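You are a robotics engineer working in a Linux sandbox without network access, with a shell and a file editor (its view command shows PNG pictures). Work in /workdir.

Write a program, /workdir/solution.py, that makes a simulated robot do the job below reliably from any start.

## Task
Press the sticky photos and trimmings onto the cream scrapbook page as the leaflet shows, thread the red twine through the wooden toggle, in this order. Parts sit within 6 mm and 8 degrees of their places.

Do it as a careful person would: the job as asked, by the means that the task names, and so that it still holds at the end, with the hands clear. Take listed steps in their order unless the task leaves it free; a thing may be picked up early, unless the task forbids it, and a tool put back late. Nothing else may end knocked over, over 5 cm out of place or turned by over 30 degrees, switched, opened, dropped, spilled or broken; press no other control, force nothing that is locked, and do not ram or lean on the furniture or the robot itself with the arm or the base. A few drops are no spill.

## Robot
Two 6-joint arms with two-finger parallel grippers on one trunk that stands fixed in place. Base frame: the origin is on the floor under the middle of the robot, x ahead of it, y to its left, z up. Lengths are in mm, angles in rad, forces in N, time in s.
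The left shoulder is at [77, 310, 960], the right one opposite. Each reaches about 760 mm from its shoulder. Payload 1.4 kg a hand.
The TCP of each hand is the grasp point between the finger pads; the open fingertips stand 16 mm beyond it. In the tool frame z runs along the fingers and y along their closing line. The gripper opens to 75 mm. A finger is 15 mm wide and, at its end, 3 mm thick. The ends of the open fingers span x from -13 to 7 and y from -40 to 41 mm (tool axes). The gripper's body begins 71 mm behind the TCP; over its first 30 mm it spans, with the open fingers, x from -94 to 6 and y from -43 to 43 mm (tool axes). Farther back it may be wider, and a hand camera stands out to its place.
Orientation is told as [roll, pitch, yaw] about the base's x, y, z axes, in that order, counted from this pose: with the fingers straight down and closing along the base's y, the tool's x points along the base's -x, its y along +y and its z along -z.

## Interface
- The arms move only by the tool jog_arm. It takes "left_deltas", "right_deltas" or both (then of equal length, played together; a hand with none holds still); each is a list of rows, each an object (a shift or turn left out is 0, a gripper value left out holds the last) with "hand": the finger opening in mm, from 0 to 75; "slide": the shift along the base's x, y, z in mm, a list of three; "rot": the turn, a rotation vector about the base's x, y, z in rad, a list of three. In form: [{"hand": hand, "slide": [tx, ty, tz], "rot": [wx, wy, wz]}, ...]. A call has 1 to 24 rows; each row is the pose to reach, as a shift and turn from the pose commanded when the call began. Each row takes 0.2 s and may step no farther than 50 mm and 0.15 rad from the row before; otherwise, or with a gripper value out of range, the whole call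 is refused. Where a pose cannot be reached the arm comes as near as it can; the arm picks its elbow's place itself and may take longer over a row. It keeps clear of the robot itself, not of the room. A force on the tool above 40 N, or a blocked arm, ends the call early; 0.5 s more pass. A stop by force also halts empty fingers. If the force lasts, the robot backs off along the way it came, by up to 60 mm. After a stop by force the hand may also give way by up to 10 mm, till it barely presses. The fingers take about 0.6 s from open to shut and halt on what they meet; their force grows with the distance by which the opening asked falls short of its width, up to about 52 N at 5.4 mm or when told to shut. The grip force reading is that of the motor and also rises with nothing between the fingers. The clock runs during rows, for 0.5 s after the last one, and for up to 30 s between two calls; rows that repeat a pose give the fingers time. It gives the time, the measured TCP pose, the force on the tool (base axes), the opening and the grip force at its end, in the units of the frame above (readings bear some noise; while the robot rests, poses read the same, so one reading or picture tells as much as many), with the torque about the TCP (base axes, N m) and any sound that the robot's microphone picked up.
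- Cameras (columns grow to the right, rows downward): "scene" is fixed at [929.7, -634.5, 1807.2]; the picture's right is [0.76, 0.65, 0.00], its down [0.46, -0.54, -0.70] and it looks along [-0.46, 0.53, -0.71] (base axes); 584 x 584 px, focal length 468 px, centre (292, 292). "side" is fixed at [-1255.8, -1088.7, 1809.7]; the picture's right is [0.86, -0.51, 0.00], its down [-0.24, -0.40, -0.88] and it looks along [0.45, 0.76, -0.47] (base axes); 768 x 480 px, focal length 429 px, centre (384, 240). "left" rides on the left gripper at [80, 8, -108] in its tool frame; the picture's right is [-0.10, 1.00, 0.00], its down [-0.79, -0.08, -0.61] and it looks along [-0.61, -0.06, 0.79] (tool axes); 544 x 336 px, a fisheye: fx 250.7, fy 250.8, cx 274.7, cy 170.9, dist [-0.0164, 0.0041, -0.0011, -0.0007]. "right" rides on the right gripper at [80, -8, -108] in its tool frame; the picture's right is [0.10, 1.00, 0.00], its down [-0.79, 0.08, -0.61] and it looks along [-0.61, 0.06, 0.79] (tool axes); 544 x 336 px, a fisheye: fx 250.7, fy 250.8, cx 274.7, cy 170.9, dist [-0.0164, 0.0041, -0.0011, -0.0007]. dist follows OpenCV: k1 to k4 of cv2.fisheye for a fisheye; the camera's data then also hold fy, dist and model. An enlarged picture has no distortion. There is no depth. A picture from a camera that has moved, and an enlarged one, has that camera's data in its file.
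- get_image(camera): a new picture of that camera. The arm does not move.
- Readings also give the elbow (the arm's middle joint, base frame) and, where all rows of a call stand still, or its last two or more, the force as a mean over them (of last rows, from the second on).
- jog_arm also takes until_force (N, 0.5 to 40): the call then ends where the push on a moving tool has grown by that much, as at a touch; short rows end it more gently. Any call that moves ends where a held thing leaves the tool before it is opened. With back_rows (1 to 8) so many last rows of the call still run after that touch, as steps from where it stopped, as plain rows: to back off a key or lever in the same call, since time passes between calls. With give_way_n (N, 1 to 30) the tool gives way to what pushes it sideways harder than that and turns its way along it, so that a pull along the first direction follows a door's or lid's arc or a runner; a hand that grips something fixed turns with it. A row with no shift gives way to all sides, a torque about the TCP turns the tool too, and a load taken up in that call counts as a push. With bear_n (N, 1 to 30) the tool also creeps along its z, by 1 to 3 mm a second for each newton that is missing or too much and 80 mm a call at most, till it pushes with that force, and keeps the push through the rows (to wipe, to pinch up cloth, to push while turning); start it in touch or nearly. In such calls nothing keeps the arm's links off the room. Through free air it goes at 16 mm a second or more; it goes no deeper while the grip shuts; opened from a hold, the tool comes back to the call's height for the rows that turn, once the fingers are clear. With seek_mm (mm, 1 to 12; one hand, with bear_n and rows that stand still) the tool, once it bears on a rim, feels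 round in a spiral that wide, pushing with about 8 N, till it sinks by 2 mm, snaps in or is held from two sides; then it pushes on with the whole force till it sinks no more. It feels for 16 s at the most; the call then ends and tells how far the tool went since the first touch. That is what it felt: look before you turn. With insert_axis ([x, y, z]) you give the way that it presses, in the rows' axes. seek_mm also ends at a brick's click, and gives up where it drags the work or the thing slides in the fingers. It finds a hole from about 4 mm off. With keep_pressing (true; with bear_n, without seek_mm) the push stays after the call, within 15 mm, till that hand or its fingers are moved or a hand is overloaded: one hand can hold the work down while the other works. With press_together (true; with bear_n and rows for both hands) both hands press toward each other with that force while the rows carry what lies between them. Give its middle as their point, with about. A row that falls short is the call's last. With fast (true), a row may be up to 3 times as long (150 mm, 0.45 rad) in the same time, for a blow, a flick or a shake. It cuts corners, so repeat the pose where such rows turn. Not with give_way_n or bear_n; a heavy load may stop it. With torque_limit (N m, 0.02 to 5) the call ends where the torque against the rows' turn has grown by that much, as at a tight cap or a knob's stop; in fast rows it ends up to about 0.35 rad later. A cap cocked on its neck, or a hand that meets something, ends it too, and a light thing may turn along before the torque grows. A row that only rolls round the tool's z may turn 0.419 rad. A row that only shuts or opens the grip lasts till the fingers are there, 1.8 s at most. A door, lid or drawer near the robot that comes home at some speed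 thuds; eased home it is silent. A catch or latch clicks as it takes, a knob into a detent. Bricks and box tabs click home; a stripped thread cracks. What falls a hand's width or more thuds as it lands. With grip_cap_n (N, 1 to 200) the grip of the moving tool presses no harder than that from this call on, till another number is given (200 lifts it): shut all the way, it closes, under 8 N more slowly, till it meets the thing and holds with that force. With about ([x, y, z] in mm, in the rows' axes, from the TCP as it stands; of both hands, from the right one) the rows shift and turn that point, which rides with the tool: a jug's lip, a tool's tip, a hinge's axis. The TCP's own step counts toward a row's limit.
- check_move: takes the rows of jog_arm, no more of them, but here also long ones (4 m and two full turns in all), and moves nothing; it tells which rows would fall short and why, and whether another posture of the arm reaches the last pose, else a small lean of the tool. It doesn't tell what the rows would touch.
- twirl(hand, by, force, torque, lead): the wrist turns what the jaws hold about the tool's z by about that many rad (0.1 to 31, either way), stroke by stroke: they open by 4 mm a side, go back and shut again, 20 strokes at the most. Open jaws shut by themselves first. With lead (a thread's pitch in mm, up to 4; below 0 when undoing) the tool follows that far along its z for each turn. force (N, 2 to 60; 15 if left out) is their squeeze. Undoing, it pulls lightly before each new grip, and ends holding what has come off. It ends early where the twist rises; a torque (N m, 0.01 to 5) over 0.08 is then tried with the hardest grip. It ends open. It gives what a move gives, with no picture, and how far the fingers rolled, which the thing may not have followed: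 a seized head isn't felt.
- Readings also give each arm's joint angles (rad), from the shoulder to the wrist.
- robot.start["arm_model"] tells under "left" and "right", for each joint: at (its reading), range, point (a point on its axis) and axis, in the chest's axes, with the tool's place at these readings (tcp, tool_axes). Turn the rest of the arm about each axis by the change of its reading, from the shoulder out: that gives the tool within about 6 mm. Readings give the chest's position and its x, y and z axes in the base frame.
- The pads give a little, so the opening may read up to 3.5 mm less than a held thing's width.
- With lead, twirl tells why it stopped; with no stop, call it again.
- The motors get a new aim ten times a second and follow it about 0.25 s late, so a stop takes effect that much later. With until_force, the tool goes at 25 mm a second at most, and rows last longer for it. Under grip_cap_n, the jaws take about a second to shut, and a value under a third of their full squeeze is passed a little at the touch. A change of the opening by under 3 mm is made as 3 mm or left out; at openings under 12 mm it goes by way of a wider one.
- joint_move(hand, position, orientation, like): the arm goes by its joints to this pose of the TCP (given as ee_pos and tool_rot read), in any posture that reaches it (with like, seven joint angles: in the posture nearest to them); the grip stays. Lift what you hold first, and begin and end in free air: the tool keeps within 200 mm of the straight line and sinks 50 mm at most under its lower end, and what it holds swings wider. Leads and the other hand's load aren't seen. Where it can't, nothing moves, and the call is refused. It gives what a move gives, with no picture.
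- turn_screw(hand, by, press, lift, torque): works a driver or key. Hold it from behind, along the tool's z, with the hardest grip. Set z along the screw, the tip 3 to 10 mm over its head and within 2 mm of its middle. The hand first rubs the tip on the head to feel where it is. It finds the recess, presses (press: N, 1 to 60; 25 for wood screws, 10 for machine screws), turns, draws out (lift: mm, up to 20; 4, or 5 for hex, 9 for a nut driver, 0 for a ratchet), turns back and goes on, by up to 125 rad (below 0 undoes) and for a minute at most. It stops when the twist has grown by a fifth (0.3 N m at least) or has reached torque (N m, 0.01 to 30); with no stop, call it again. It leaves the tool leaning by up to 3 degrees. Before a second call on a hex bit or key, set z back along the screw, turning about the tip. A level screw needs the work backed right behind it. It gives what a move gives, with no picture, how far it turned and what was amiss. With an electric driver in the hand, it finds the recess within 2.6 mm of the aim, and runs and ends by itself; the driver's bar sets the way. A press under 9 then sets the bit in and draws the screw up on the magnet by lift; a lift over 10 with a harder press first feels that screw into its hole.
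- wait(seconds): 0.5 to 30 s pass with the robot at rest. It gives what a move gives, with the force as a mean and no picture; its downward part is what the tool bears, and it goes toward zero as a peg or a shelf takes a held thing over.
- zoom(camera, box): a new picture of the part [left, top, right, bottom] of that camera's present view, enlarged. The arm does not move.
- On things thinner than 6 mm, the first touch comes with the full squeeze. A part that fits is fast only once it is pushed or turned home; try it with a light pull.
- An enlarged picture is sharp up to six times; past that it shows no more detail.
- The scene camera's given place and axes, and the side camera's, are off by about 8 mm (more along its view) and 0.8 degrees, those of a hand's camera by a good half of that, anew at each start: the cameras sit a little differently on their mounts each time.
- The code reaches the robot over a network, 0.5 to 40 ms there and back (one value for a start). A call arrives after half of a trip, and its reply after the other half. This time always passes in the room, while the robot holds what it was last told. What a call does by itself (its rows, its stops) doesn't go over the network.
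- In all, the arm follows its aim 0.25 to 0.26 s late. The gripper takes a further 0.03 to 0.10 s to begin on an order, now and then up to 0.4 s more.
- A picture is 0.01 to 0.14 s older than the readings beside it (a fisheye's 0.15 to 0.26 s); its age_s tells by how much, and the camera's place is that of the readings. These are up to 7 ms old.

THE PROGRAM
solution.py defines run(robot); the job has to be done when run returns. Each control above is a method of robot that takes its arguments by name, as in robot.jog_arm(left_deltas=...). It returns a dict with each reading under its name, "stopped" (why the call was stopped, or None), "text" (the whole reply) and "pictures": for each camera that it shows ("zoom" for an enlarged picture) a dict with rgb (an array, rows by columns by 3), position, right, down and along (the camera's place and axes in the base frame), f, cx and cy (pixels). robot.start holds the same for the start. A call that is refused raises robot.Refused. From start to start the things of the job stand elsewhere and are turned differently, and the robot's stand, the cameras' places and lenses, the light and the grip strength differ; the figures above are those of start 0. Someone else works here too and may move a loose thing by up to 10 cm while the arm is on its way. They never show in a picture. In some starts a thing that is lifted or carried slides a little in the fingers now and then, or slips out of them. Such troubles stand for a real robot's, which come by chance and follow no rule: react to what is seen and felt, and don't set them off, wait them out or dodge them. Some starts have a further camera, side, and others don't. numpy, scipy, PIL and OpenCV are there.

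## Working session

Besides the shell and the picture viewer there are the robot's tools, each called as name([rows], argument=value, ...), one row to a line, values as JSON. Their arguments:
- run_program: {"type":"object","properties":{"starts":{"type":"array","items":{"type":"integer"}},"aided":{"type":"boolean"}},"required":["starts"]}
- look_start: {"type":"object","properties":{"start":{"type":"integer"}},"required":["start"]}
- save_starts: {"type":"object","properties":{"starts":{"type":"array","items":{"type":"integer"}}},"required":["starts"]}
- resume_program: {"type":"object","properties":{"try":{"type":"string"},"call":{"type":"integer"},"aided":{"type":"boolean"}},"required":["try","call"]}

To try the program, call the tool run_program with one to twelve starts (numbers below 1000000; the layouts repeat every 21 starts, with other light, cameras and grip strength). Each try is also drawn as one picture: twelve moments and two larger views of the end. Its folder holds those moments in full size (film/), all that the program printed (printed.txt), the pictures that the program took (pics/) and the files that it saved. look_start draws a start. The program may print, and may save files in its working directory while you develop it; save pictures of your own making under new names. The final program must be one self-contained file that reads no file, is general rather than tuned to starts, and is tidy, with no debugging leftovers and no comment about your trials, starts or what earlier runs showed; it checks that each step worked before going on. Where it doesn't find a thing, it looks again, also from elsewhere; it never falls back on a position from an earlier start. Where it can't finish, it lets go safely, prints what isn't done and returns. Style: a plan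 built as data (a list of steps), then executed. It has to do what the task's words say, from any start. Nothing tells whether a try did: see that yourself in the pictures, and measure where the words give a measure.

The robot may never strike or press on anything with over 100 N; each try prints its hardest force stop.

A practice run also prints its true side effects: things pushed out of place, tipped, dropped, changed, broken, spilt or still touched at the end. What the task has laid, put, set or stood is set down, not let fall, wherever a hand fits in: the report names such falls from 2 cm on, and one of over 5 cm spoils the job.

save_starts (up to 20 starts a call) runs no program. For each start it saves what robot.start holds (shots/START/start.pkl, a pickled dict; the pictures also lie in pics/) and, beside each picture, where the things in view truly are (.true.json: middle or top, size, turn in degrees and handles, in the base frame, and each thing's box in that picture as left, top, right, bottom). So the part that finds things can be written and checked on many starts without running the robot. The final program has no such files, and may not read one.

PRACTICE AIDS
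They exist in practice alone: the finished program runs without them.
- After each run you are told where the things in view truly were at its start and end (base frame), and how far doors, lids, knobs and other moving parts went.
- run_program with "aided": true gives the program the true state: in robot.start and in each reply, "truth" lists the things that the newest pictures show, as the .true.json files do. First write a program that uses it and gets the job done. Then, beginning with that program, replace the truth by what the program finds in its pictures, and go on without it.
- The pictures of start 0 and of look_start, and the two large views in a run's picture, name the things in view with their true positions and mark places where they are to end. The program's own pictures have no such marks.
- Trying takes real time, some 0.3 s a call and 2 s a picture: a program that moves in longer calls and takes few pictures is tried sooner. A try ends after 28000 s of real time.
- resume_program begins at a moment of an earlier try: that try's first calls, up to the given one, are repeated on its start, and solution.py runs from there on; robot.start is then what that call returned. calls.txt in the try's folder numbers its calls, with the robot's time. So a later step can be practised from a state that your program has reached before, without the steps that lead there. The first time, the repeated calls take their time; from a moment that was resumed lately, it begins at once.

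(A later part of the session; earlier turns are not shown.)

```bash
cd /workdir && cat src/d_parts.py src/d_twine.py
```

```text
# ---------------------------------------------------------------- finding parts

def spread_of(shift, degrees):
    return np.diag(np.square(np.r_[np.broadcast_to(shift, 3), np.radians(np.broadcast_to(degrees, 3))]))


def floor_at(point):
    """The height of what carries a thing that lies at a point and not on a block."""
    if (np.abs(point[:2]) < PAGE_HALF).all():
        return PAGE_Z
    return 0.0 if (np.abs(point[:2]) < MAT_HALF).all() else TABLE_Z


def search_part(view, like, part, plane, half, yaws):
    """The best match for a part that rests on a plane: its score and its pose."""
    step, middle = 1.5, part.body()[0][2, 3]
    image, in_sight, grid = top_view(view, like, plane @ lying(0, 0, middle), half, step)
    image = cv2.GaussianBlur((2 * image - 1) * in_sight, (0, 0), 0.7)
    points, normals = along(part.outline, 1)
    bands = [(-1, 1), (-2.5, 1), (3 + part.height / 4, -1), (5 + part.height / 4, -1)]
    size, best = int(norm(points, axis=1).max() / step) + 9, (0.0, plane)
    for yaw in yaws:
        kernel = np.zeros((2 * size + 1, 2 * size + 1), np.float32)
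        for offset, sign in bands:
            cells = np.rint((points + offset * normals) @ attitude(yaw)[:2, :2].T / step).astype(int) + size
            np.add.at(kernel, tuple(cells.T), sign / 4 / len(points))
        _, score, _, (column, row) = cv2.minMaxLoc(cv2.filter2D(image, -1, kernel, borderType=cv2.BORDER_CONSTANT))
        if score > best[0]:
            best = score, frame(plane[:3, :3] @ attitude(yaw), grid[row, column] - middle * plane[:3, 2])
    return best


def silhouette(part, pose, eye):
    """Points on the edge of a part's body as seen from a place, and their normals and tangents; in its own frame."""
    prism, outline, half = part.body()
    points, normals = (at_height(a, 0) for a in along(outline, 2))
    eye = apply(inv(pose @ prism), eye)
    points[:, 2] = -half * np.sign(eye[2]) * np.sign(((eye - points) * normals).sum(1))
    return apply(prism, points), normals @ prism[:3, :3].T, np.cross(normals, UP) @ prism[:3, :3].T


def fit_part(view, like, part, guess, spread, reaches=(6, 3, 1.5, 1)):
    """Fits a part's pose to its edges in a picture; gives the pose and the share of its edge that shows there."""
    pose, share = guess, 0.0
    for reach in reaches:
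        points, normals, tangents = silhouette(part, pose, view.pose[:3, 3])
        count, in_sight = len(points), view.clear(view.pixels(apply(pose, points)))
        if in_sight.sum() < 0.3 * count:
            return pose, 0.0
        points, axes = points[in_sight], [a[in_sight] @ pose[:3, :3].T for a in (normals, tangents)]
        pixels, normal, tangent, scale = view.across(apply(pose, points), axes)
        scale = np.percentile(scale, 80)
        reach, width = max(2, int(reach * scale)), max(1, int(0.6 * scale))
        offsets = np.arange(-reach - width - 1, reach + width + 2)
        alike, rgb = (profiles(image, pixels, normal, tangent, offsets) for image in (like, view.smooth))
        drop = alike[:, :-2 * width] - alike[:, 2 * width:]
        change = norm(rgb[:, width - 1:-width - 1] - rgb[:, width + 1:len(offsets) - width + 1], axis=2)
        strength = drop * (0.5 + change / (change.max(1, keepdims=True) + 1))
        offset, best = peak(strength, change, offsets[width:-width], np.full(len(points), reach))
        seen = drop[np.arange(len(best)), best] > 0.2
        if seen.sum() < 8:
            return pose, 0.0
        points, found, normal = points[seen], (pixels + offset[:, None] * normal)[seen], normal[seen]
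        pose, _, miss = fit_to_lines(lambda p: view.pixels(apply(p, points)), pose, guess, inv(spread),
                                     found, normal, 1.0, max(reach, 1.5 * scale))
        share = (np.abs(miss) < 0.8 + 0.5 * scale).sum() / max(in_sight.sum(), 0.7 * count)
    return pose, share


def stitch_turn(view, part, pose):
    """By how many degrees a button's cross stitch is turned from where a pose has it."""
    grey, _, _ = top_view(view, view.smooth.min(2), pose @ lying(0, 0, part.height + 0.5), 3.5, 0.25)
    x, y = np.mgrid[-14:15, -14:15]
    ring = (np.hypot(x, y) > 5) & (np.hypot(x, y) < 14)
    thread = grey[ring] > np.percentile(grey[ring], (20, 95)).mean()
    return np.degrees(np.angle(-np.exp(4j * np.arctan2(y, x)[ring][thread]).sum())) / 4


def spot_part(view, part, middle, half, yaw):
    """Searches a picture for a part that lies about; gives how sure that is, and its pose turned nearest to a yaw."""
    like, best = view.likeness(part.colour), (0.0, None)
    turns = [0] if part.stitched else np.arange(-part.period / 2, part.period / 2, 6)
    for z in (REST_Z, PAGE_Z, TABLE_Z):
        score, pose = search_part(view, like, part, lying(*middle, z, yaw), half, turns)
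        if score > 0.3 and (z == TABLE_Z) == (floor_at(pose[:3, 3]) == TABLE_Z):
            pose, share = fit_part(view, like, part, pose, spread_of((5, 5, 3), (2, 2, part.turn_doubt)))
            if share > 0.5 and score + share > best[0] + 0.1:
                best = score + share, pose
    return best


def resting_pose(view, part, guess, supports):
    """A part's pose in an enlarged picture, flat on one of some heights if that fits; None if it does not show."""
    like = view.likeness(part.colour)
    pose, share = fit_part(view, like, part, guess, spread_of(8, (8, 8, part.turn_doubt)))
    z = min(supports, key=lambda z: abs(z + 0.7 - pose[2, 3]))
    sight = pose[:3, 3] - view.pose[:3, 3]
    flat = lying(*(pose[:3, 3] + sight * (z - pose[2, 3]) / sight[2]), heading(pose))
    flat, flat_share = fit_part(view, like, part, flat, spread_of((3, 3, 0.2), (0.2, 0.2, part.turn_doubt)), (2, 1))
    if flat_share > 0.75 * share:
        pose, share = flat, flat_share
    if share < 0.55:
        return None
    return pose @ lying(0, 0, 0, stitch_turn(view, part, pose)) if part.stitched else pose


def held_pose(view, part, expected):
    """The pose of a part in the fingers, from an enlarged picture; None if it does not show."""
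    like = view.likeness(part.colour)
    _, shift = search_part(view, like, part, expected, 15, [0] if part.stitched else range(-12, 13, 4))
    spread = spread_of((3, 3, 1.5), (6, 6, part.turn_doubt))
    pose, share = max((fit_part(view, like, part, guess, spread) for guess in (expected, shift)), key=lambda fit: fit[1])
    if share < 0.4:
        return None
    return pose @ lying(0, 0, 0, stitch_turn(view, part, pose)) if part.stitched else pose


# ---------------------------------------------------------------- finding the twine

def follow_strand(red, start, angle):
    """Walks along a striped strand in a map with 2 cells per mm, from a cell in a direction, 2 mm a step."""
    ahead, sideways, path = np.arange(2.0, 19), np.linspace(-5, 5, 11), [np.array(start, float)]
    for _ in range(125):
        angles = angle + np.radians(np.arange(-24, 25, 4))
        ways = np.c_[np.cos(angles), np.sin(angles)]
        ink = sample(red, (path[-1] + ahead[:, None] * ways[:, None])[..., ::-1]).mean(1)
        best = (ink * (1 - 0.5 * (angles - angle) ** 2)).argmax()
        if ink[best] < 0.1:
            break
        angle, way, side = angles[best], ways[best], ways[best][::-1] * [-1, 1]
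        point = path[-1] + 4 * way
        stripe = point + sideways[:, None, None] * side + np.arange(-7, 8)[:, None] * way
        weight = sample(red, stripe[..., ::-1]).mean(1)
        path.append(point + side * (weight @ sideways) / max(weight.sum(), 1e-6))
    way = unit(path[-1] - path[max(0, len(path) - 4)]) if len(path) > 1 else np.array([np.cos(angle), np.sin(angle)])
    beyond = np.arange(-10.0, 14)
    stripe = path[-1] + beyond[:, None, None] * way + np.arange(-2, 3)[:, None] * way[::-1] * [-1, 1]
    last = beyond[sample(red, stripe[..., ::-1]).max(1) > 0.3].max(initial=-4)
    end = path[-1] + last * way
    return [point for point in path[:-5]] + [point for point in path[-5:] if (end - point) @ way > 2] + [end]


def strands(view, plane, half, count):
    """Red strands as they would lie on a plane, the longest first; each as points 1 mm apart."""
    red, in_sight, grid = top_view(view, (chroma(view.smooth) - view.tint) @ TWINE_HUE, plane, half, 0.5)
    red = cv2.GaussianBlur(red.clip(0).astype(np.float32), (0, 0), 1)
    red = cv2.morphologyEx(red, cv2.MORPH_TOPHAT, cv2.getStructuringElement(cv2.MORPH_ELLIPSE, (15, 15)))
    red = np.clip((red - 0.1) / 0.25, 0, 1) * in_sight
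    ridge = cv2.GaussianBlur(red, (0, 0), 4) - 2 * cv2.GaussianBlur(red, (0, 0), 16)
    found = []
    for _ in range(count):
        _, strength, _, (column, row) = cv2.minMaxLoc(ridge)
        if strength < 0.02:
            break
        angles = np.radians(np.arange(0, 180, 6))
        spokes = (row, column) + np.arange(-18, 19)[:, None] * np.c_[np.cos(angles), np.sin(angles)][:, None]
        angle = angles[sample(red, spokes[..., ::-1]).mean(1).argmax()]
        path = np.array(follow_strand(red, (row, column), angle)[::-1] + follow_strand(red, (row, column), angle + np.pi)[1:])
        cv2.polylines(ridge, [np.vstack([path, (row, column)])[:, ::-1].astype(np.int32)], False, 0, 24)
        if len(path) > 3:
            found.append(resampled(grid[0, 0] + path / 2 @ plane[:3, :2].T))
    return sorted(found, key=len, reverse=True)


def resampled(points):
    """A line through points, smoothed a little, as points 1 mm apart."""
    run = np.r_[0, np.cumsum(norm(np.diff(points, axis=0), axis=1))]
    even = np.linspace(0, run[-1], max(2, int(round(run[-1])) + 1))
    points = np.stack([np.interp(even, run, axis) for axis in points.T], 1)
    return savgol_filter(points, min(21, (len(points) - 1) | 1), 2, axis=0) if len(points) > 5 else points


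def end_in_view(view, expected):
    """The twine from its tip inward, on the plane that faces the camera through an expected stretch of it."""
    way = unit(expected[-1] - expected[0])
    side = unit(np.cross(expected[0] - view.pose[:3, 3], way))
    plane = frame(np.c_[way, side, np.cross(way, side)], (expected[0] + expected[-1]) / 2)
    options = [line[::step] for line in strands(view, plane, (len(expected) / 2 + 25, 30), 4) for step in (1, -1)]
    options = [line for line in options if len(line) > 8 and unit(line[8] - line[0]) @ way > 0.6]
    return min(options, key=lambda line: norm(line[0] - expected[0]), default=None)


def twine_end(views, expected):
    """The twine from its tip inward, about as far as an expected stretch, from two pictures; None if not seen."""
    lines = [end_in_view(view, expected) for view in views]
    if any(line is None for line in lines):
        return None
    eyes = [view.pose[:3, 3] for view in views]
    first, second = unit(lines[0][:len(expected)] - eyes[0]), unit(lines[1] - eyes[1])
    base, points = eyes[1] - eyes[0], []
    for index, ray in enumerate(first):
        off = second @ unit(np.cross(ray, base))
        match = np.abs(off[:2 * index + 8]).argmin()
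        normal = np.cross(second[match], second[min(match + 2, len(second) - 1)] - second[max(match - 2, 0)])
        if abs(off[match]) * norm(lines[1][match] - eyes[1]) < 2.5:
            points.append(eyes[0] + ray * (base @ normal) / (ray @ normal))
    return resampled(np.array(points)) if len(points) > 8 else None
```

```bash
cd /workdir && cat src/e_arm.py
```

```text
# ---------------------------------------------------------------- arms

# A hand's own frame is at the middle of the fingers' flat ends: x away from the camera, y along the
# closing line, z back along the fingers.
FINGERS_DOWN = np.diag([-1.0, 1.0, -1.0])
HAND_IN_TOOL = frame(FINGERS_DOWN, (2, 0, 16))
END_HALF = 5.0                                                 # half the length of a finger's flat end
FRICTION = np.array([1.5, 15, 6, 4, 5, 4.0]) * 1e-3            # rad by which each joint trails its command
STIFFNESS = np.array([80, 80, 80, 40, 10, 10]) * 1e3           # N mm per rad
SMALLEST_STEP = np.array([0.5, 1, 1, 2, 3, 4]) * 1e-3
HOVER_Z, GRIP_N = 42.0, 10
WORKING_JOINTS = np.array([0, 1, 1, 1, np.pi / 2, 0])


class Linkage:
    """The kinematics of an arm in the base frame, from the robot's own description."""

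    def __init__(self, start, side):
        model = start["arm_model"][side]
        chest = frame(np.array(start["chest axes"]).T, start["chest position"])
        moving = [i for i, (low, high) in enumerate(model["range"]) if high > low]
        self.zero, self.limits = np.array(model["at"])[moving], np.array(model["range"])[moving]
        self.points = apply(chest, model["point"])[moving]
        self.axes = unit(np.array(model["axis"])[moving] @ chest[:3, :3].T)
        tool = chest @ frame(np.array(model["tool_axes"]).T, model["tcp"])
        self.hand = frame(Rotation.from_matrix(tool[:3, :3]).as_matrix(), tool[:3, 3]) @ HAND_IN_TOOL
        self.wrist = self.points[5] + self.axes[5] * (self.axes[5] @ (self.points[4] - self.points[5]))

    def forward(self, joints):
        """The hand's pose and its Jacobian."""
        rotation, shift, points, axes = np.eye(3), np.zeros(3), [], []
        for axis, point, angle in zip(self.axes, self.points, joints - self.zero):
            points.append(rotation @ point + shift)
            axes.append(rotation @ axis)
            rotation = rotation @ turn(axis * angle)
            shift = points[-1] - rotation @ point
        pose = frame(rotation, shift) @ self.hand
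        return pose, np.vstack([np.cross(axes, pose[:3, 3] - points).T, np.transpose(axes)])

    def inverse(self, pose):
        """The joints for a pose, elbow up, and the reach to spare (below zero if it falls short)."""
        (base, shoulder, elbow, knuckle), (upright, hinge, _, _, tilt, roll) = self.points[:4], self.axes
        moved = pose @ inv(self.hand)
        swing = angle_about(upright, self.wrist - base, apply(moved, self.wrist) - base)
        back = turn(-swing * upright)
        wrist, rotation = base + back @ (apply(moved, self.wrist) - base), back @ moved[:3, :3]
        lean = np.arcsin(np.clip([hinge @ rotation @ roll, hinge @ roll], -1, 1))
        sideways = (lean[0] - lean[1]) * np.sign(np.cross(tilt, roll) @ hinge)
        pitch = angle_about(hinge, turn(sideways * tilt) @ roll, rotation @ roll)
        spin = angle_about(roll, tilt, (turn(pitch * hinge) @ turn(sideways * tilt)).T @ rotation @ tilt)
        span = wrist - turn(pitch * hinge) @ (self.wrist - knuckle) - shoulder
        upper, fore = elbow - shoulder, knuckle - elbow
        cosine = (span @ span - upper @ upper - fore @ fore) / (2 * norm(upper) * norm(fore))
        bend = np.arccos(np.clip(cosine, -1, 1)) - angle_about(hinge, upper, fore)
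        lift = angle_about(hinge, upper + turn(bend * hinge) @ fore, span)
        joints = self.zero + [swing, lift, bend, pitch - lift - bend, sideways, spin]
        middle = self.limits.mean(1)
        return middle + wrap(joints - middle, 2 * np.pi), norm(upper) + norm(fore) - norm(span)


class Arm:
    """Moves a hand in the board frame, and learns from each picture how its readings err."""

    # Spreads of the errors: joint zeros, sag, joint gains, the hand, the board, and a local remainder.
    LOCAL = np.array([1.2] * 3 + [0.004] * 3)
    SPREADS = np.r_[[0.025] * 5, 0.05, [0.02] * 4, [0.006] * 6, [1.5] * 3, [0.01] * 3,
                    15, 15, 15, 0.003, 0.003, 0.025, LOCAL]

    def __init__(self, robot, side):
        self.robot, self.side = robot, side
        self.linkage = Linkage(robot.start, side)
        self.board = np.eye(4)
        self.errors, self.doubt = np.zeros(len(self.SPREADS)), np.diag(self.SPREADS ** 2)
        self.droop, self.resting, self.parked = np.zeros(6), True, False
        self.read(robot.start)
        self.command, self.aim = self.reading, self.joints
        self.overview = View(robot.start["pictures"][side])
        self.camera, self.tint = inv(self.reading) @ self.overview.told, np.zeros(2)

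    def read(self, reply):
        rotation = Rotation.from_euler("xyz", reply[f"{self.side}_tool_rot"]).as_matrix() @ FINGERS_DOWN
        self.reading = frame(rotation, reply[f"{self.side}_ee_pos"]) @ HAND_IN_TOOL
        self.joints = self.linkage.inverse(self.reading)[0]
        self.opening = reply[f"{self.side}_gripper_width"]
        self.force = np.array(reply.get(f"{self.side}_mean force", reply[f"{self.side}_wrist_force"]))

    # -- where the hand truly is

    def error_model(self, joints):
        """The hand's pose by the readings, and how each error would move it."""
        pose, jacobian = self.linkage.forward(joints)
        pose, spin = inv(self.board) @ pose, np.kron(np.eye(2), self.board[:3, :3].T)
        jacobian = spin @ jacobian
        load = -(jacobian[2] + np.cross(jacobian[3:].T, pose[:3, :3] @ (30, 0, 80))[:, 2]) / 400
        board = np.eye(6)
        board[:3, 3:] = np.cross(np.eye(3), pose[:3, 3]).T
        return pose, np.hstack([jacobian, (jacobian * load)[:, 1:5], jacobian * (joints - WORKING_JOINTS),
                                np.kron(np.eye(2), pose[:3, :3]), board, np.eye(6)])

    @property
    def pose(self):
        pose, model = self.error_model(self.joints)
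        return nudged(pose, model @ self.errors)

    def solve(self, pose):
        """The joint readings at which the hand truly has a pose, and the reach to spare."""
        joints, spare = self.linkage.inverse(self.board @ pose)
        for _ in range(2):
            joints, spare = self.linkage.inverse(self.board @ nudged(pose, -self.error_model(joints)[1] @ self.errors))
        low, high = self.linkage.limits.T
        return joints, min(spare, 100 * (joints - low).min(), 100 * (high - joints).min())

    def reaches(self, pose, spare=12):
        return self.solve(pose)[1] > spare

    def bearing(self, point):
        """The direction of a point from the shoulder, in degrees."""
        x, y, _ = point - apply(inv(self.board), self.linkage.points[0])
        return np.degrees(np.arctan2(y, x))

    def distance(self, point):
        return norm((point - apply(inv(self.board), self.linkage.points[0]))[:2])

    def picture(self, around=None):
        """A picture from where the hand is believed to be, enlarged around some points if given."""
        self.settle()
        if around is None:
            view = View(self.robot.get_image(camera=self.side)["pictures"][self.side])
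        else:
            self.overview.pose = self.pose @ self.camera
            view = View(self.robot.zoom(camera=self.side, box=self.overview.box(around))["pictures"]["zoom"])
        view.pose, view.tint = self.pose @ self.camera, self.tint
        self.hide_fingers(view)
        return view

    def hide_fingers(self, view):
        half = self.opening / 2
        for side in (1, -1):
            corners = [(-7, -1, -1), (-7, 5, -1), (7, -1, -1), (7, 5, -1), (-9, 9, 15), (22, -1, 15), (-9, -1, 15),
                       (-9, 32, 65), (-9, -1, 65), (60, -1, 65), (60, 32, 65)]
            view.hide(apply(self.pose, [(x, side * (half + y), z) for x, y, z in corners]))
        view.hide(apply(self.pose, [(x, y, z) for x in (-5, 90) for y in (-75, 75) for z in (72, 120)]))

    def look(self, covers=()):
        """Takes a picture and corrects the belief about the hand's pose by the marks that nothing covers."""
        view = self.picture()
        fingers = view.hidden.copy()
        for corners in covers:
            view.hide(corners)
        believed, model = self.pose, self.error_model(self.joints)[1]
        lever = np.eye(6)
        lever[:3, 3:] = np.cross(np.eye(3), view.pose[:3, 3] - believed[:3, 3]).T
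        spread = lever @ (model @ self.doubt @ model.T + np.diag(self.LOCAL ** 2)) @ lever.T
        fine = ((1, 5), (2, 3), (2, 2))
        if np.trace(spread[:3, :3]) > 150:
            searches = [((0, 50), (0, 25), (0, 12), (1, 10)) + fine, ((0, 25), (1, 14), (1, 8)) + fine]
        else:
            searches = [fine, ((0, 14), (1, 8)) + fine]
        best = max((fit_camera(view, view.pose, view.pose, spread, stages) for stages in searches), key=itemgetter(0))
        if best[0] < 1.35:
            slips = [shifted(best[2], (x, y, 0)) for x, y in ((10, 0), (-10, 0), (0, 10), (0, -10))]
            best = max([best] + [fit_camera(view, pose, view.pose, spread, fine[1:]) for pose in slips],
                       key=lambda fit: fit[0] - 0.01 * norm(gap(fit[2], view.pose)[:3]))
        score, met, camera, information = best
        view.located = met > 40 and score > 0.7
        if view.located:
            noise = inv(lever.T @ information @ lever + np.diag(0.01 / self.LOCAL ** 2)) * 0.5
            surprise = gap(camera @ inv(self.camera), believed)
            gain = self.doubt @ model.T @ inv(model @ self.doubt @ model.T + noise)
            self.errors = self.errors + gain @ surprise
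            self.doubt = self.doubt - gain @ model @ self.doubt
            view.pose = self.pose @ self.camera
            view.measure_tint()
        view.hidden, self.tint = fingers, view.tint
        return view

    def find_fingertips(self):
        """Places the camera on the hand by where the fingertips show at two openings."""
        rows, values = [np.array([[0, 0, 0, 1.0]])], [[1.65]]
        for opening in (30, 75):
            self.grip(opening)
            view = self.picture(apply(self.pose, [(-END_HALF, y, 0) for y in (-55, 55)]))
            for side in (1, -1):
                corner = np.array([-END_HALF, side * self.opening / 2, 0])
                ray = self.camera[:3, :3] @ fingertip_ray(view, view.pixels(corner + (0, side * 1.65, 0), self.camera))
                off_ray = np.eye(3) - np.outer(ray, ray)
                rows.append(np.c_[off_ray, -side * off_ray[:, 1]])
                values.append(off_ray @ corner)
        rows, values = np.vstack(rows), np.hstack(values)
        answer = np.linalg.lstsq(rows, values, rcond=None)[0]
        if np.abs(rows @ answer - values).max() > 0.8 or norm(answer[:3] - self.camera[:3, 3]) > 20:
            raise Failed("the fingertips do not show where they can be")
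        self.camera = frame(self.camera[:3, :3], answer[:3])

    # -- moving

    def jog(self, aims, opening=None, **options):
        """Commands the joints to each aim in turn; False if the robot ended that early."""
        poses, before = [self.command], self.reading
        for aim in aims:
            last, change = poses[-1], gap(self.linkage.forward(aim)[0], poses[-1])
            count = 1 + int(max(norm(change[:3]) / 45, norm(change[3:]) / 0.14))
            poses += [nudged(last, change * (k + 1) / count) for k in range(count)]
        complete = True
        while complete and len(poses) > 1:
            tools = [pose @ inv(HAND_IN_TOOL) for pose in poses[:25]]
            rows = [{"slide": c[:3].tolist(), "rot": c[3:].tolist()} for c in (gap(t, tools[0]) for t in tools[1:])]
            if opening is not None:
                rows = [dict(row, hand=float(np.clip(opening, 0, 75))) for row in rows]
            reply = self.robot.jog_arm(**{f"{self.side}_deltas": rows}, **options)
            self.read(reply)
            complete = not reply["stopped"] and "out of reach" not in reply["text"]
            if complete:
                poses = poses[len(rows):]
            elif "now the measured one" in reply["text"]:
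                poses = [self.reading]
            else:
                way = [nudged(a, gap(b, a) * k / 10) for a, b in zip(poses, poses[1:25]) for k in range(11)]
                poses = [min(way, key=lambda pose: norm(gap(pose, self.reading) * [1, 1, 1, 50, 50, 50]))]
        self.command, self.resting, self.parked = poses[0], False, False
        self.aim = self.linkage.inverse(self.command)[0]
        kept = np.exp(-0.03 - norm(gap(self.reading, before) * [1, 1, 1, 100, 100, 100]) / 150)
        fade = np.r_[np.ones(len(self.errors) - 6), [kept] * 6]
        self.errors, self.doubt = fade * self.errors, self.doubt * np.outer(fade, fade)
        self.doubt[-6:, -6:] += np.diag((1 - kept ** 2) * self.LOCAL ** 2)
        return complete

    def follow(self, path, opening=None, learn=True):
        """Runs through joint positions with the command leading by as much as each joint trails."""
        aims, held = [], self.joints
        for joints in path:
            way = np.sign(joints - held) * (np.abs(joints - held) > SMALLEST_STEP)
            held = np.where(way, joints, held)
            aims.append(np.clip(held + way * FRICTION + self.droop, *self.linkage.limits.T))
        complete = self.jog([*aims, aims[-1]], opening)
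        if complete and learn:
            self.settle()
            self.droop = np.clip(self.droop + 0.4 * way ** 2 * (held - self.joints), -0.03, 0.03)
        return complete

    def settle(self):
        for _ in range(6):
            if not self.resting:
                before = self.reading
                self.read(self.robot.wait(seconds=0.5))
                self.resting = norm(gap(self.reading, before)[:3]) < 0.4

    def line(self, pose, step):
        """Joint positions along the straight way to a pose."""
        start = self.pose
        change = gap(pose, start)
        count = 1 + int(max(norm(change[:3]) / step, norm(change[3:]) / 0.1))
        path, spare = zip(*(self.solve(nudged(start, change * (k + 1) / count)) for k in range(count)))
        if min(spare) < 0:
            raise Failed(f"the way is out of the {self.side} arm's reach")
        return path

    def move(self, pose, step=30.0, within=None, opening=None, learn=True):
        """Goes straight to a pose, and corrects what is left till it is within a distance of it."""
        complete = self.follow(self.line(pose, step), opening, learn)
        for _ in range(6 if within else 0):
            if not complete or norm(gap(pose, self.pose) * [1, 1, 1, 30, 30, 30]) < within:
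                break
            complete = self.follow(self.line(pose, step))
        return complete

    def grip(self, opening, **options):
        return self.jog([self.aim] * 4, opening, **options)

    def shut(self):
        return self.grip(0, grip_cap_n=GRIP_N)

    def push(self, force):
        """Bears on what the hand touches with a force (N, board axes)."""
        torque = (self.board[:3, :3] @ force) @ self.linkage.forward(self.joints)[1][:3]
        lead = torque / STIFFNESS + np.tanh(torque / 200) * FRICTION + self.droop
        shares = (0.25, 0.5, 0.75, 1, 1, 1, 1, 1)
        return self.jog([self.aim + share * (self.joints + lead - self.aim) for share in shares])

    def vantage(self, point, distance, above=0.0):
        """A pose from which the camera has a point some degrees off the fingertips, on their open side."""
        sight = attitude(pitch=-above) @ unit(-self.camera[:3, 3])
        for pitch in range(0, 46, 5):
            for swing in (0, 15, -15):
                rotation = attitude(self.bearing(point) + swing, pitch)
                pose = frame(rotation, point - rotation @ (distance * sight + self.camera[:3, 3]))
                if pose[2, 3] > 45 and self.reaches(pose):
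                    return pose
        return None

    def park(self):
        point = self.linkage.points[0] * [1, 1, 0] + (220, 130 if self.side == "left" else -130, 960)
        if not self.parked:
            self.rise()
            self.move(inv(self.board) @ frame(point=point), step=40, learn=False)
        self.parked = True

    def rise(self, z=HOVER_Z):
        if self.pose[2, 3] < z - 4:
            self.move(at_level(self.pose, z), step=12, learn=False)

    def travel(self, pose, opening=None):
        """Goes over everything that lies about to a pose at hovering height or above."""
        self.rise()
        if not self.move(pose, opening=opening):
            raise Failed(f"the {self.side} arm was stopped on its way")
```

```bash
cd /workdir && cat src/f_plan.py src/g_job.py
```

```text
# ---------------------------------------------------------------- choosing how to take a part

CAMERA_HOUSING = np.array([(x, y, z) for x, z in ((-124, 103), (-95, 100)) for y in (-30, -10, 10, 30)])
PITCHES = range(0, 36, 5)
JAW_PLAY = 14.0    # by how much the fingers open wider than what they go round


def finger_ends(opening):
    return np.array([(x, side * (opening / 2 + y), 0) for x in (-END_HALF, END_HALF) for y in (0, 3) for side in (1, -1)])


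class Terrain:
    """The height of what lies about, from pairs of a part and its pose."""
    CORNER = np.array([-400, -700])

    def __init__(self, things):
        self.heights = np.full((801, 1401), TABLE_Z, np.float32)
        self.add(at_height(rectangle(*MAT_HALF), 0))
        self.add(at_height(rectangle(*PAGE_HALF), PAGE_Z))
        for corners in sorted((part.corners(pose, 3) for part, pose in things), key=lambda c: c[:, 2].max()):
            self.add(corners)

    def add(self, corners):
        hull = cv2.convexHull((corners[:, :2] - self.CORNER)[:, ::-1].astype(np.int32))
        cv2.fillConvexPoly(self.heights, hull, float(corners[:, 2].max()))

    def under(self, points):
        cells = np.clip(points[:, :2] - self.CORNER, 0, np.array(self.heights.shape) - 1).astype(int)
        return self.heights[tuple(cells.T)]

    def admits(self, hand, opening):
        """Whether a hand can be at a pose without its fingers or its camera meeting anything."""
        fingers, housing = apply(hand, finger_ends(opening)), apply(hand, CAMERA_HOUSING)
        return (fingers[:, 2] > self.under(fingers) - 1).all() and (housing[:, 2] > self.under(housing) + 7).all()

    def highest(self, part, pose, margin, to=None):
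        """The highest thing under a part, or under its way to another pose."""
        outline = at_height(along(part.outline + margin * unit(part.outline), 5)[0], 0)
        change = gap(pose if to is None else to, pose)
        shares = np.linspace(0, 1, 2 + int(norm(change[:3]) / 10))
        return max(self.under(apply(nudged(pose, share * change), outline * scale)).max()
                   for share in shares for scale in (1, 0.5))


@dataclass
class Carry:
    """One way to take a part from where it lies to a target."""
    arm: Arm
    hand: np.ndarray      # the hand's pose in the part's frame
    width: float
    target: np.ndarray
    lean: float           # degrees by which the part's far edge is still up when its near edge touches down

    @property
    def opening(self):
        return min(75.0, self.width + JAW_PLAY)


def touchdown(part, target, tilt, hand, width):
    """The hand's pose when a part, tilted in a way, or else a finger first touches where the part is to lie."""
    pose = target @ frame(tilt)
    low = apply(pose, np.vstack([at_height(part.outline, 0), apply(hand, finger_ends(width))]))[:, 2].min()
    return shifted(pose, (target[2, 3] - low) * UP) @ hand


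def choose_carry(arms, terrain, part, pose, target):
    """The most upright way in which one hand can take a part to a target, or None."""
    options = [(pitch + 3 * lean + 7 * rank, hold, pitch, lean) for rank, hold in enumerate(part.holds)
               for pitch in PITCHES for lean in (range(0, 21, 5) if abs(hold[2]) == 90 else [0])]
    for _, (x, y, yaw, width), pitch, lean in sorted(options):
        slant = np.sin(np.radians(pitch))
        hand = lying(x, y, part.pinch, yaw) @ frame(attitude(pitch=pitch), (3 * slant, 0, END_HALF * slant))
        ends = pose @ hand, touchdown(part, target, attitude(pitch=lean), hand, width)
        if all(terrain.admits(end, width + JAW_PLAY) for end in ends):
            for arm in arms:
                if all(arm.reaches(end) for end in ends) and all(arm.reaches(at_level(end, HOVER_Z), 6) for end in ends):
                    return Carry(arm, hand, width, target, lean)
    return None


def free_spots(arms, terrain, part):
    """Poses at which the page has room for a part, those that both arms reach most easily first."""
    spots = [lying(x, y, PAGE_Z, yaw) for yaw in (0, 45, -45) for x in range(-115, 116, 15) for y in range(-120, 121, 15)]
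    spots.sort(key=lambda spot: max(arm.distance(spot[:3, 3]) for arm in arms) + abs(heading(spot)))
    for spot in spots:
        if (np.abs(part.corners(spot)[:, :2]) < PAGE_HALF).all() and terrain.highest(part, spot, 8) == PAGE_Z:
            yield spot


def choose_route(arms, terrain, part, pose):
    """The next carry of a part: to its place if one hand can do that, else to a spot from which one can."""
    carry = choose_carry(arms, terrain, part, pose, part.target)
    spots = islice(free_spots(arms, terrain, part), 60)
    while carry is None:
        spot = next(spots, None)
        if spot is None:
            raise Failed(f"no hand can bring the {part.name} to its place")
        carry = choose_carry(arms, terrain, part, pose, spot)
        if carry and not choose_carry(arms, terrain, part, spot, part.target):
            carry = None
    return carry


def choose_touch(arms, terrain, point):
    """An arm and the most upright pose in which its shut fingertips touch a point."""
    for pitch in PITCHES:
        for swing in (0, 25, -25, 50, -50):
            for arm in arms:
                rotation = attitude(arm.bearing(point) + swing, pitch)
                hand = frame(rotation, point + rotation @ (END_HALF * min(1, pitch / 5), 0, 0))
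                housing = apply(hand, CAMERA_HOUSING)
                if arm.reaches(hand, 16) and (housing[:, 2] > terrain.under(housing) + 10).all():
                    return arm, hand
    raise Failed("no hand reaches there")
# ---------------------------------------------------------------- the work on the page

PRESS_N = 15
GOOD, FAIR = np.array([2.5, 3.0]), np.array([4.5, 6.0])    # mm and degrees off a place: the aim, and the limit


class Bench:
    """The robot, what it knows of the things on the table, and what it does with the parts."""

    def __init__(self, robot):
        self.robot = robot
        self.arms = [Arm(robot, side) for side in ("left", "right")]
        self.scene = None
        self.where, self.pressed = {}, set()

    def terrain(self, without=None):
        return Terrain([(part, pose) for part, pose in self.where.items() if part is not without])

    def look(self, arm, held=None):
        """A picture in which the hand's place is fixed; held is a part in that hand with its pose there."""
        arm.settle()
        poses = {**self.where, **({held[0]: arm.pose @ held[1]} if held else {})}
        return arm.look([part.corners(pose, 3) for part, pose in poses.items()])

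    def use(self, arm):
        """Clears the way for one arm."""
        for other in self.arms:
            if other is not arm:
                other.park()
        return arm

    # -- looking about

    def scene_view(self, around):
        box = self.scene.box(around)
        view = View(self.robot.zoom(camera="scene", box=box)["pictures"]["zoom"])
        view.pose, view.tint = self.scene.pose, self.scene.tint
        return view

    def find_page(self):
        self.use(None)
        self.scene = View(self.robot.get_image(camera="scene")["pictures"]["scene"])
        board = search_board(self.scene)
        if board is not None:
            close = self.scene_view(apply(board, at_height(rectangle(200, 200), 0)))
            board = fit_board(close, board)
        if board is None:
            raise Failed("the page is not in sight")
        close.measure_tint()
        self.scene.pose, self.scene.tint = close.pose, close.tint
        for arm in self.arms:
            arm.board = board

    def calibrate(self, arm):
        """Finds a hand's fingertips in its camera, and the hand over the page."""
        self.use(arm).travel(arm.vantage(PAGE_Z * UP, 270))
        self.look(arm)
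        arm.find_fingertips()
        if not self.look(arm).located:
            raise Failed(f"the {arm.side} hand's camera does not make out the page")

    def views_about(self, near=None):
        """Pictures of the table, each with the middle of what it shows; first from over a point if one is given."""
        def by_hand(point):
            for arm in sorted(self.arms, key=lambda arm: arm.distance(point)):
                pose = arm.vantage(point, 300, 12)
                if pose is not None:
                    self.use(arm).travel(pose, 75)
                    yield self.look(arm), point[:2]

        if near is not None:
            yield from islice(by_hand(near), 1)
        self.use(None)
        for y in (290, -290, 0):
            yield self.scene_view(at_height(rectangle(200, 230) + (0, y), 0)), (0, y)
        for y in (300, -300, 0, 480, -480):
            yield from by_hand(np.array([0, y, 0.0]))

    def locate(self, parts, near=None):
        """Looks for parts all over the table, from one place after another, till each has been seen."""
        found = {}
        for view, middle in self.views_about(near):
            for part in parts:
                last = heading(self.where.get(part, part.target))
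                sure, pose = spot_part(view, part, middle, 260, last)
                if sure > found.get(part, 1.15):
                    found[part], self.where[part] = sure, pose
            parts = [part for part in parts if found.get(part, 0) < 1.4]
            if not parts:
                return
        if any(part not in found for part in parts):
            raise Failed("not found: " + ", ".join(part.name for part in parts if part not in found))

    def inspect(self, arm, part):
        """Measures where a part lies from where a hand is; False if it does not show."""
        last = self.where[part]
        _, pose = spot_part(self.look(arm), part, last[:2, 3], 140, heading(last))
        if pose is not None:
            below = self.terrain(part).under(pose[None, :3, 3])[0]
            supports = {floor_at(pose[:3, 3]), below if below > PAGE_Z else REST_Z}
            pose = resting_pose(arm.picture(part.corners(pose, 12)), part, pose, supports)
        if pose is not None:
            self.where[part] = pose
        return pose is not None

    def sits(self, part, limits):
        pose, target = self.where[part], part.target
        off = norm(gap(pose, target)[:3]), np.degrees(norm(gap(pose, target)[3:]))
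        return (off < limits).all()

    # -- moving parts

    def pick(self, part, carry):
        """Takes a part off its support; False if it was not where it was expected or was not caught."""
        arm, expected = self.use(carry.arm), self.where[part]
        arm.travel(at_level(expected @ carry.hand, HOVER_Z + min(0, expected[2, 3])), carry.opening)
        if not self.inspect(arm, part):
            self.locate([part], expected[:3, 3])
            return False
        if norm(gap(self.where[part], expected) * [1, 1, 1, 50, 50, 50]) > 8:
            return False
        hand = self.where[part] @ carry.hand
        if not (arm.move(shifted(hand, 10 * UP), within=2.5) and arm.move(hand, step=6, within=1.8)):
            return False
        arm.shut()
        if abs(arm.opening - carry.width) < 3.5:
            return True
        arm.grip(carry.opening)
        return False

    def set_down(self, part, carry):
        """Carries the part in the fingers to its target and lets go there; False if it was lost on the way."""
        arm, grip = carry.arm, inv(carry.arm.pose) @ self.where[part]
        terrain, start = self.terrain(part), self.where[part]
        level = max(terrain.highest(part, start, 10, carry.target), REST_Z) + 12
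        aim = touchdown(part, carry.target, attitude(pitch=carry.lean), inv(grip), carry.width)
        arm.move(shifted(arm.pose, (level - start[2, 3]) * UP), step=12, learn=False)
        arm.move(shifted(aim, (level - carry.target[2, 3]) * UP), step=20)
        for height in (5, 0):
            self.look(arm, (part, grip))
            pose = held_pose(arm.picture(part.corners(arm.pose @ grip, 12)), part, arm.pose @ grip)
            if pose is None or arm.opening < 0.5 * carry.width:
                return False
            grip = inv(arm.pose) @ pose
            aim = self.landing(part, carry, inv(grip), terrain)
            arm.move(shifted(aim, (height or 3) * UP), step=10, within=1.5)
        arm.move(shifted(aim, -1.5 * UP), step=3, learn=False)
        arm.grip(min(75, arm.opening + 9))
        self.where[part] = carry.target
        return True

    @staticmethod
    def landing(part, carry, hand, terrain):
        """The hand's pose for setting a part down, levelling it as far as the arm can if it has tipped in the grip."""
        tipped = carry.hand[:3, :3] @ hand[:3, :3].T
        tipped = Rotation.from_matrix(attitude(-heading(tipped)) @ tipped).as_rotvec()
        for share in (0, 0.5, 1):
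            aim = touchdown(part, carry.target, attitude(pitch=carry.lean) @ turn(share * tipped), hand, carry.width)
            if carry.arm.reaches(aim, 5) and terrain.admits(aim, carry.width):
                break
        return aim

    def place(self, part):
        """Brings a part to its place."""
        for attempt in range(9):
            if self.sits(part, GOOD if attempt < 5 else FAIR):
                return
            carry = choose_route(self.arms, self.terrain(part), part, self.where[part])
            if self.pick(part, carry):
                self.pressed.discard(part)
                delivered = self.set_down(part, carry)
                carry.arm.rise()
                if not (delivered and self.inspect(carry.arm, part)):
                    carry.arm.grip(75)
                    self.locate([part], carry.arm.pose[:3, 3] * [1, 1, 0])
        raise Failed(f"the {part.name} does not come to its place")

    def press(self, part):
        """Presses a part onto the page with the shut fingertips, and sees that it has stayed in its place."""
        arms = sorted(self.arms, key=lambda arm: arm.parked)
        arm, hand = choose_touch(arms, self.terrain(), apply(self.where[part], part.height * UP))
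        self.use(arm).travel(at_level(hand, HOVER_Z), 0)
        self.look(arm)
        if arm.opening > 3:
            arm.shut()
        arm.move(shifted(hand, 5 * UP), step=12, within=2)
        arm.move(shifted(hand, -UP), step=3, learn=False)
        arm.push(-PRESS_N * UP)
        if abs(arm.pose[2, 3] - hand[2, 3]) < 4:
            self.pressed.add(part)
        arm.rise()
        if not self.inspect(arm, part):
            self.locate([part], hand[:3, 3])

    def stick(self, part):
        for _ in range(3):
            if not self.sits(part, FAIR):
                self.place(part)
            self.press(part)
            if part in self.pressed and self.sits(part, FAIR):
                return
        raise Failed(f"the {part.name} does not stay in its place")
```

```bash
cd /workdir && cat src/h_twine.py dev/spy.py dev/x4.py dev/lib.py; ls runs dev shots | head -120; nproc
```

```text
# ---------------------------------------------------------------- the twine

FREE_END = 42    # how far from its tip the twine is held
TWINE_JAWS = 16


def pointing(way):
    """The attitude, without roll, whose x axis runs along a direction."""
    return attitude(np.degrees(np.arctan2(way[1], way[0])), np.degrees(np.arcsin(unit(way)[2])))


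class Threader:
    """Puts the twine through the toggle: one hand holds it, tip toward its own camera, and the other watches."""

    def __init__(self, bench):
        self.bench = bench

    def whole(self, view, middle, half):
        """The longest strand in a picture, away from the other red things."""
        view.hide(at_height(rectangle(158, 158), PAGE_Z))
        floor = floor_at(np.asarray(middle))
        return next(iter(strands(view, lying(*middle, floor + 5), half, 8)), np.zeros((0, 3)))

    def find(self):
        """The twine from tip to tip, roughly."""
        bench = self.bench
        for view, middle in bench.views_about():
            line = self.whole(view, middle, 300)
            if len(line) > 40:
                middle = line.mean(0)
                arm = min(bench.arms, key=lambda arm: arm.distance(middle))
                pose = arm.vantage(at_height([middle[:2]], floor_at(middle))[0], 240, 12)
                if pose is not None:
                    bench.use(arm).travel(pose, 75)
                    bench.look(arm)
                    line = self.whole(arm.picture(middle + at_height(rectangle(70, 70), 0)), middle[:2], 130)
                    if len(line) > 170:
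                        return arm, line
        raise Failed("the twine was not found")

    def pinch_pose(self, arm, point, way):
        """The most upright pose in which a hand has a point of the twine between its fingertips."""
        for pitch in range(5, 36, 5):
            low = max(point[2] - 4, floor_at(point))
            hand = frame(attitude(heading(pointing(way)), pitch), (*point[:2], low + END_HALF * np.sin(np.radians(pitch))))
            if arm.reaches(hand, 14) and arm.reaches(shifted(hand, 45 * UP), 8):
                return hand
        return None

    def measure(self, arm, hand, expected):
        """The end of the twine where it lies, from two pictures taken left and right of a pose."""
        views = []
        for side in (30, -30):
            arm.travel(shifted(hand, 45 * UP + side * hand[:3, 1]), 75)
            self.bench.look(arm)
            views.append(arm.picture(np.vstack([expected + 18, expected - 18])))
        return twine_end(views, expected)

    def take(self):
        arm, line = self.find()
        ends = [line[::step][:FREE_END + 12] for step in (1, -1)]
        end = max(ends, key=lambda end: (line.mean(0) - end[0]) @ np.cross(UP, unit(end[-1] - end[0])))
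        end = self.measure(arm, self.pinch_pose(arm, end[FREE_END], end[-1] - end[0]), end)
        hand = self.pinch_pose(arm, end[FREE_END], end[FREE_END + 5] - end[FREE_END - 5])
        arm.move(shifted(hand, 25 * UP), opening=TWINE_JAWS)
        self.bench.look(arm)
        arm.move(shifted(hand, 10 * UP), within=2)
        arm.move(hand, step=6, within=2)
        arm.shut()
        return arm, apply(inv(arm.pose), end[:FREE_END - 8])


import pickle,time,traceback,functools
LOG=[]; CALLS=[]; TRUTH={}; STATE={}
np.set_printoptions(precision=1,suppress=True,linewidth=190)
class Spy:
    def __init__(s,robot):
        pickle.dump({k:v for k,v in robot.start.items() if k!='pictures'},open('start.pkl','wb')); s.r=robot; s.start=robot.start; s.Refused=robot.Refused; s.n=0; s.t=0
        s.note(robot.start); STATE['robot']=s
        if 'wooden toggle' in TRUTH: STATE['page']=np.array(TRUTH['wooden toggle']['centre'])+[75,-220,-18]
    def note(s,r):
        for t in r.get('truth',[]): TRUTH[t['name']]=t
    def __getattr__(s,k):
        f=getattr(s.r,k)
        def g(**kw):
            s.n+=1
            t0=time.time(); r=f(**kw); r['real']=time.time()-t0; s.t=r.get('t',s.t); s.note(r)
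            open('progress.txt','a').write('%d %s t=%s real=%.1f\n'%(s.n,k,r.get('t'),r['real']))
            CALLS.append((s.n,k,kw,{a:b for a,b in r.items() if a not in('pictures',)}))
            if r.get('stopped'): say('STOP',k,r['stopped'])
            if r.get('sound') or r.get('sounds'): say('SOUND',r.get('sound') or r.get('sounds'))
            return r
        return g
def say(*a):
    r=STATE['robot']; open('trace.txt','a').write('%4d %5.0f '%(r.n,r.t)+' '.join(str(x) for x in a)+'\n')
def tr(part):
    for k,t in TRUTH.items():
        if part.name in k and 'page' in STATE: return np.r_[np.array(t['centre'])-STATE['page'],wrap(t.get('yaw',0)+90),t.get('tilt',0)]
def p6(P): return None if P is None else np.r_[P[:3,3],heading(P),slope(P)]
def dump():
    pickle.dump(LOG,open('log.pkl','wb')); pickle.dump(CALLS,open('calls.pkl','wb'))
def keep(key,view,*extra):
    lens=dict(view.lens); lens['rgb']=cv2.imencode('.jpg',view.rgb,[1,95])[1]
    LOG.append((f"{STATE['robot'].n} {key}",lens,view.pose,np.packbits(view.hidden),view.tint,*extra))
def hook(owner,name,after):
    f=getattr(owner,name) if owner else globals()[name]
    @functools.wraps(f)
    def g(*a,**k):
        r=f(*a,**k); after(r,*a,**k); return r
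    setattr(owner,name,g) if owner else globals().__setitem__(name,g)
def checkpoint(b,tag):
    d=dict(where={p.name:P for p,P in b.where.items()},pressed=[p.name for p in b.pressed],page=STATE.get('page'),scene=(b.scene.lens,b.scene.pose,b.scene.tint),
           arms=[{k:v for k,v in vars(a).items() if k not in('robot','linkage','overview')} for a in b.arms],linkage=[vars(a.linkage) for a in b.arms],lens=[a.overview.lens for a in b.arms])
    pickle.dump(d,open(f"cp_{STATE['robot'].n}_{tag}.pkl",'wb'))
def restore(robot,blob):
    import base64,zlib
    d=pickle.loads(zlib.decompress(base64.b64decode(blob))); b=Bench.__new__(Bench); b.robot=robot; N={p.name:p for p in PARTS}
    b.where={N[k]:P for k,P in d['where'].items()}; b.pressed={N[k] for k in d['pressed']}; STATE['page']=d['page']
    def view(l): l=dict(l); l['rgb']=np.zeros(l['rgb'],np.uint8); return View(l)
    b.scene=view(d['scene'][0]); b.scene.pose,b.scene.tint=d['scene'][1:]; b.arms=[]
    for s,l,lens in zip(d['arms'],d['linkage'],d['lens']):
        a=Arm.__new__(Arm); vars(a).update(s); a.robot=robot; a.linkage=Linkage.__new__(Linkage); vars(a.linkage).update(l); a.overview=view(lens); b.arms.append(a)
    return b
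def _look(v,a,covers=()):
    if not v.located: say('NOT LOCATED',a.side,p6(a.pose)); keep('unlocated',v)
hook(Arm,'look',_look)
hook(None,'resting_pose',lambda r,v,p,g,s:(say('  rest',p.name,p6(r),'true',tr(p)),keep('rest '+p.name,v,p.name,r if r is not None else g)))
hook(None,'held_pose',lambda r,v,p,e:(say('  held',p.name,p6(r),'moved',None if r is None else gap(r,e)*[1,1,1,57,57,57],'true',tr(p)),keep('held '+p.name,v,p.name,r if r is not None else e)))
hook(None,'spot_part',lambda r,v,p,*a:(say('  spot',p.name,'%.2f'%r[0],p6(r[1])) if r[0]<1.4 and (r[1] is not None or a[1]<200) or a[1]>200 and r[1] is not None else None, keep('nospot '+p.name,v) if r[1] is None and a[1]<200 else None))
hook(None,'choose_route',lambda c,arms,T,p,P:say('route',p.name,c.arm.side,'hand',p6(c.hand),'to',p6(c.target),'lean',c.lean))
hook(Bench,'pick',lambda r,b,p,c:say('  pick',r,'open',c.arm.opening,'miss',gap(c.arm.pose,b.where[p]@c.hand)[:3]))
hook(Bench,'set_down',lambda r,b,p,c:say('  set',r,'open',c.arm.opening))
hook(Arm,'push',lambda r,a,f:say('  push',r,a.side,p6(a.pose),'F',a.force))
hook(Bench,'stick',lambda r,b,p:(say('DONE',p.name,'off',p6(b.where[p])-p6(p.target),'true',None if tr(p) is None else tr(p)-p6(p.target)),checkpoint(b,p.name.split()[-2])))
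hook(Bench,'calibrate',lambda r,b,a:say('calibrated',a.side,a.camera[:3,3],a.tint*100))
def _end(r,views,e):
    say('  end',None if r is None else (len(r),r[[0,len(r)//2,-1]].ravel()),'exp',e[[0,-1]].ravel())
    for v in views: keep('end',v,None,r if r is not None else e)
hook(None,'twine_end',_end)
hook(Threader,'whole',lambda r,t,v,*a:(say('  whole',len(r),r[[0,-1]].ravel() if len(r) else ''),keep('whole',v,None,r)))
def snap(b,a,key,around=None):
    v=b.look(a); keep(key+' raw',v)
    if around is not None: v=a.picture(around); keep(key+' zoom',v)
    return v
def scene(b,key,c,h=70): keep(key+' scene',b.scene_view(np.asarray(c)+at_height(rectangle(h,h),0)))
def tw():
    t=TRUTH.get('red twine'); return None if t is None else (np.array(t['centre'])-STATE['page'],t['top_z']-STATE['page'][2],(np.array(t['corners'])-STATE['page'])[:,:2].ravel())
_fc=fit_camera
def fit_camera(*a):
    r=_fc(*a); STATE['scores']=STATE.get('scores',[])+[r[0]]; return r
def _look2(v,a,covers=()):
    s=STATE.pop('scores'); 
    if max(s)<1 or int(np.argmax(s[-4:])+len(s)-4)==int(np.argmax(s))>1 and max(s)>max(s[:2])+.1: say('  look',a.side,np.array(s)*100,p6(a.pose)); keep('weak look',v)
hook(Arm,'look',_look2)
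def run(robot):
    robot=Spy(robot)
    try:
        b=Bench(robot); b.find_page(); b.locate(PARTS)
        for a in b.arms[::-1]: b.calibrate(a)
        for p in PARTS:
            try: b.stick(p)
            except Failed: say(traceback.format_exc())
        t=Threader(b); a,end=t.take(); say('took',a.opening,p6(a.pose),end[[0,-1]].ravel(),tw()); checkpoint(b,'took')
        box=lambda:apply(a.pose,[(x,y,0) for x in(-50,40) for y in(-45,45)])
        snap(b,a,'shut',box()); scene(b,'shut',a.pose[:3,3])
        a.move(at_level(a.pose,32),step=8); snap(b,a,'lift',box()); scene(b,'lift',a.pose[:3,3]); say(tw())
        a.move(frame(attitude(0,20,-10),(0,300,32)),step=12); snap(b,a,'mid',box()); scene(b,'mid',a.pose[:3,3],110); say(tw())
        a.move(frame(attitude(0,20,-20),(-20,88,32)),step=12); snap(b,a,'there',box()); scene(b,'there',a.pose[:3,3],110); say(tw())
    except Exception: say(traceback.format_exc()); print(traceback.format_exc())
    finally: dump()
import pickle,glob,sys,json,time,os
sys.path.insert(0,'/workdir/dev')
from replay import *
exec(''.join(open(f).read() for f in sorted(glob.glob('/workdir/src/*.py'))))
np.set_printoptions(precision=1,suppress=True,linewidth=190)
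SPOT={'lighthouse':(100,310),'big':(100,215),'title':(5,270),'wooden':(-75,220),'blue':(-75,310),'pier':(100,-215),'yellow':(-5,-215),'pink':(40,-305),'fair':(115,-310),'journaling':(-90,-300),'green':(-90,-205)}
spot=lambda p:lying(*SPOT[p.name.split()[0]],8)
class Stub:
    def __init__(s,n):
        s.start=pickle.load(open(f'/workdir/shots/{n}/start.pkl','rb'))
        T={t['name']:t for f in glob.glob(f'/workdir/shots/{n}/pics/*true.json') for t in json.load(open(f))['things']}
        s.page=np.array(T['wooden toggle']['centre'])+[75,-220,-18]
    def get_image(s,camera): return s.start
def logview(e):
    v=View(e[1]); v.pose=e[2]
    if e[3] is not None: v.hidden=e[3]
    return v
def logv(e):
    l=dict(e[1]); l['rgb']=cv2.imdecode(l['rgb'],1); v=View(l); v.pose=e[2]; h,w=v.rgb.shape[:2]
    v.hidden=np.unpackbits(e[3])[:h*w].reshape(h,w); v.tint=e[4]; return v
NAMED={p.name:p for p in PARTS}
dev:
base.py
e1.py
e2.py
e3.py
fitpage.py
kin.py
lib.py
mont.py
mosaic.py
mosaic2.py
poses.pkl
reach.py
replay.py
sheet.py
spy.py
t1.py
t10.py
t11.py
t12.py
t13.py
t14.py
t15.py
t16.py
t17.py
t2.py
t3.py
t4.py
t5.py
t6.py
t7.py
t8.py
t9.py
vis.py
x1.py
x2.py
x3.py
x4.py
x_survey.py

runs:
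002_start1
003_start0
004_start0
005_start0
006_start0
007_start2
008_start0
008_start2
009_start0
010_start0
011_start0
012_start0
013_start0
014_start0
015_start0
016_start0
017_start0
018_start15
019_start15
020_start0
021_start0
022_start0
023_start0
024_start4
024_start5

shots:
0
1
10
11
12
13
14
15
16
17
18
19
2
3
4
5
6
7
8
9
2
```

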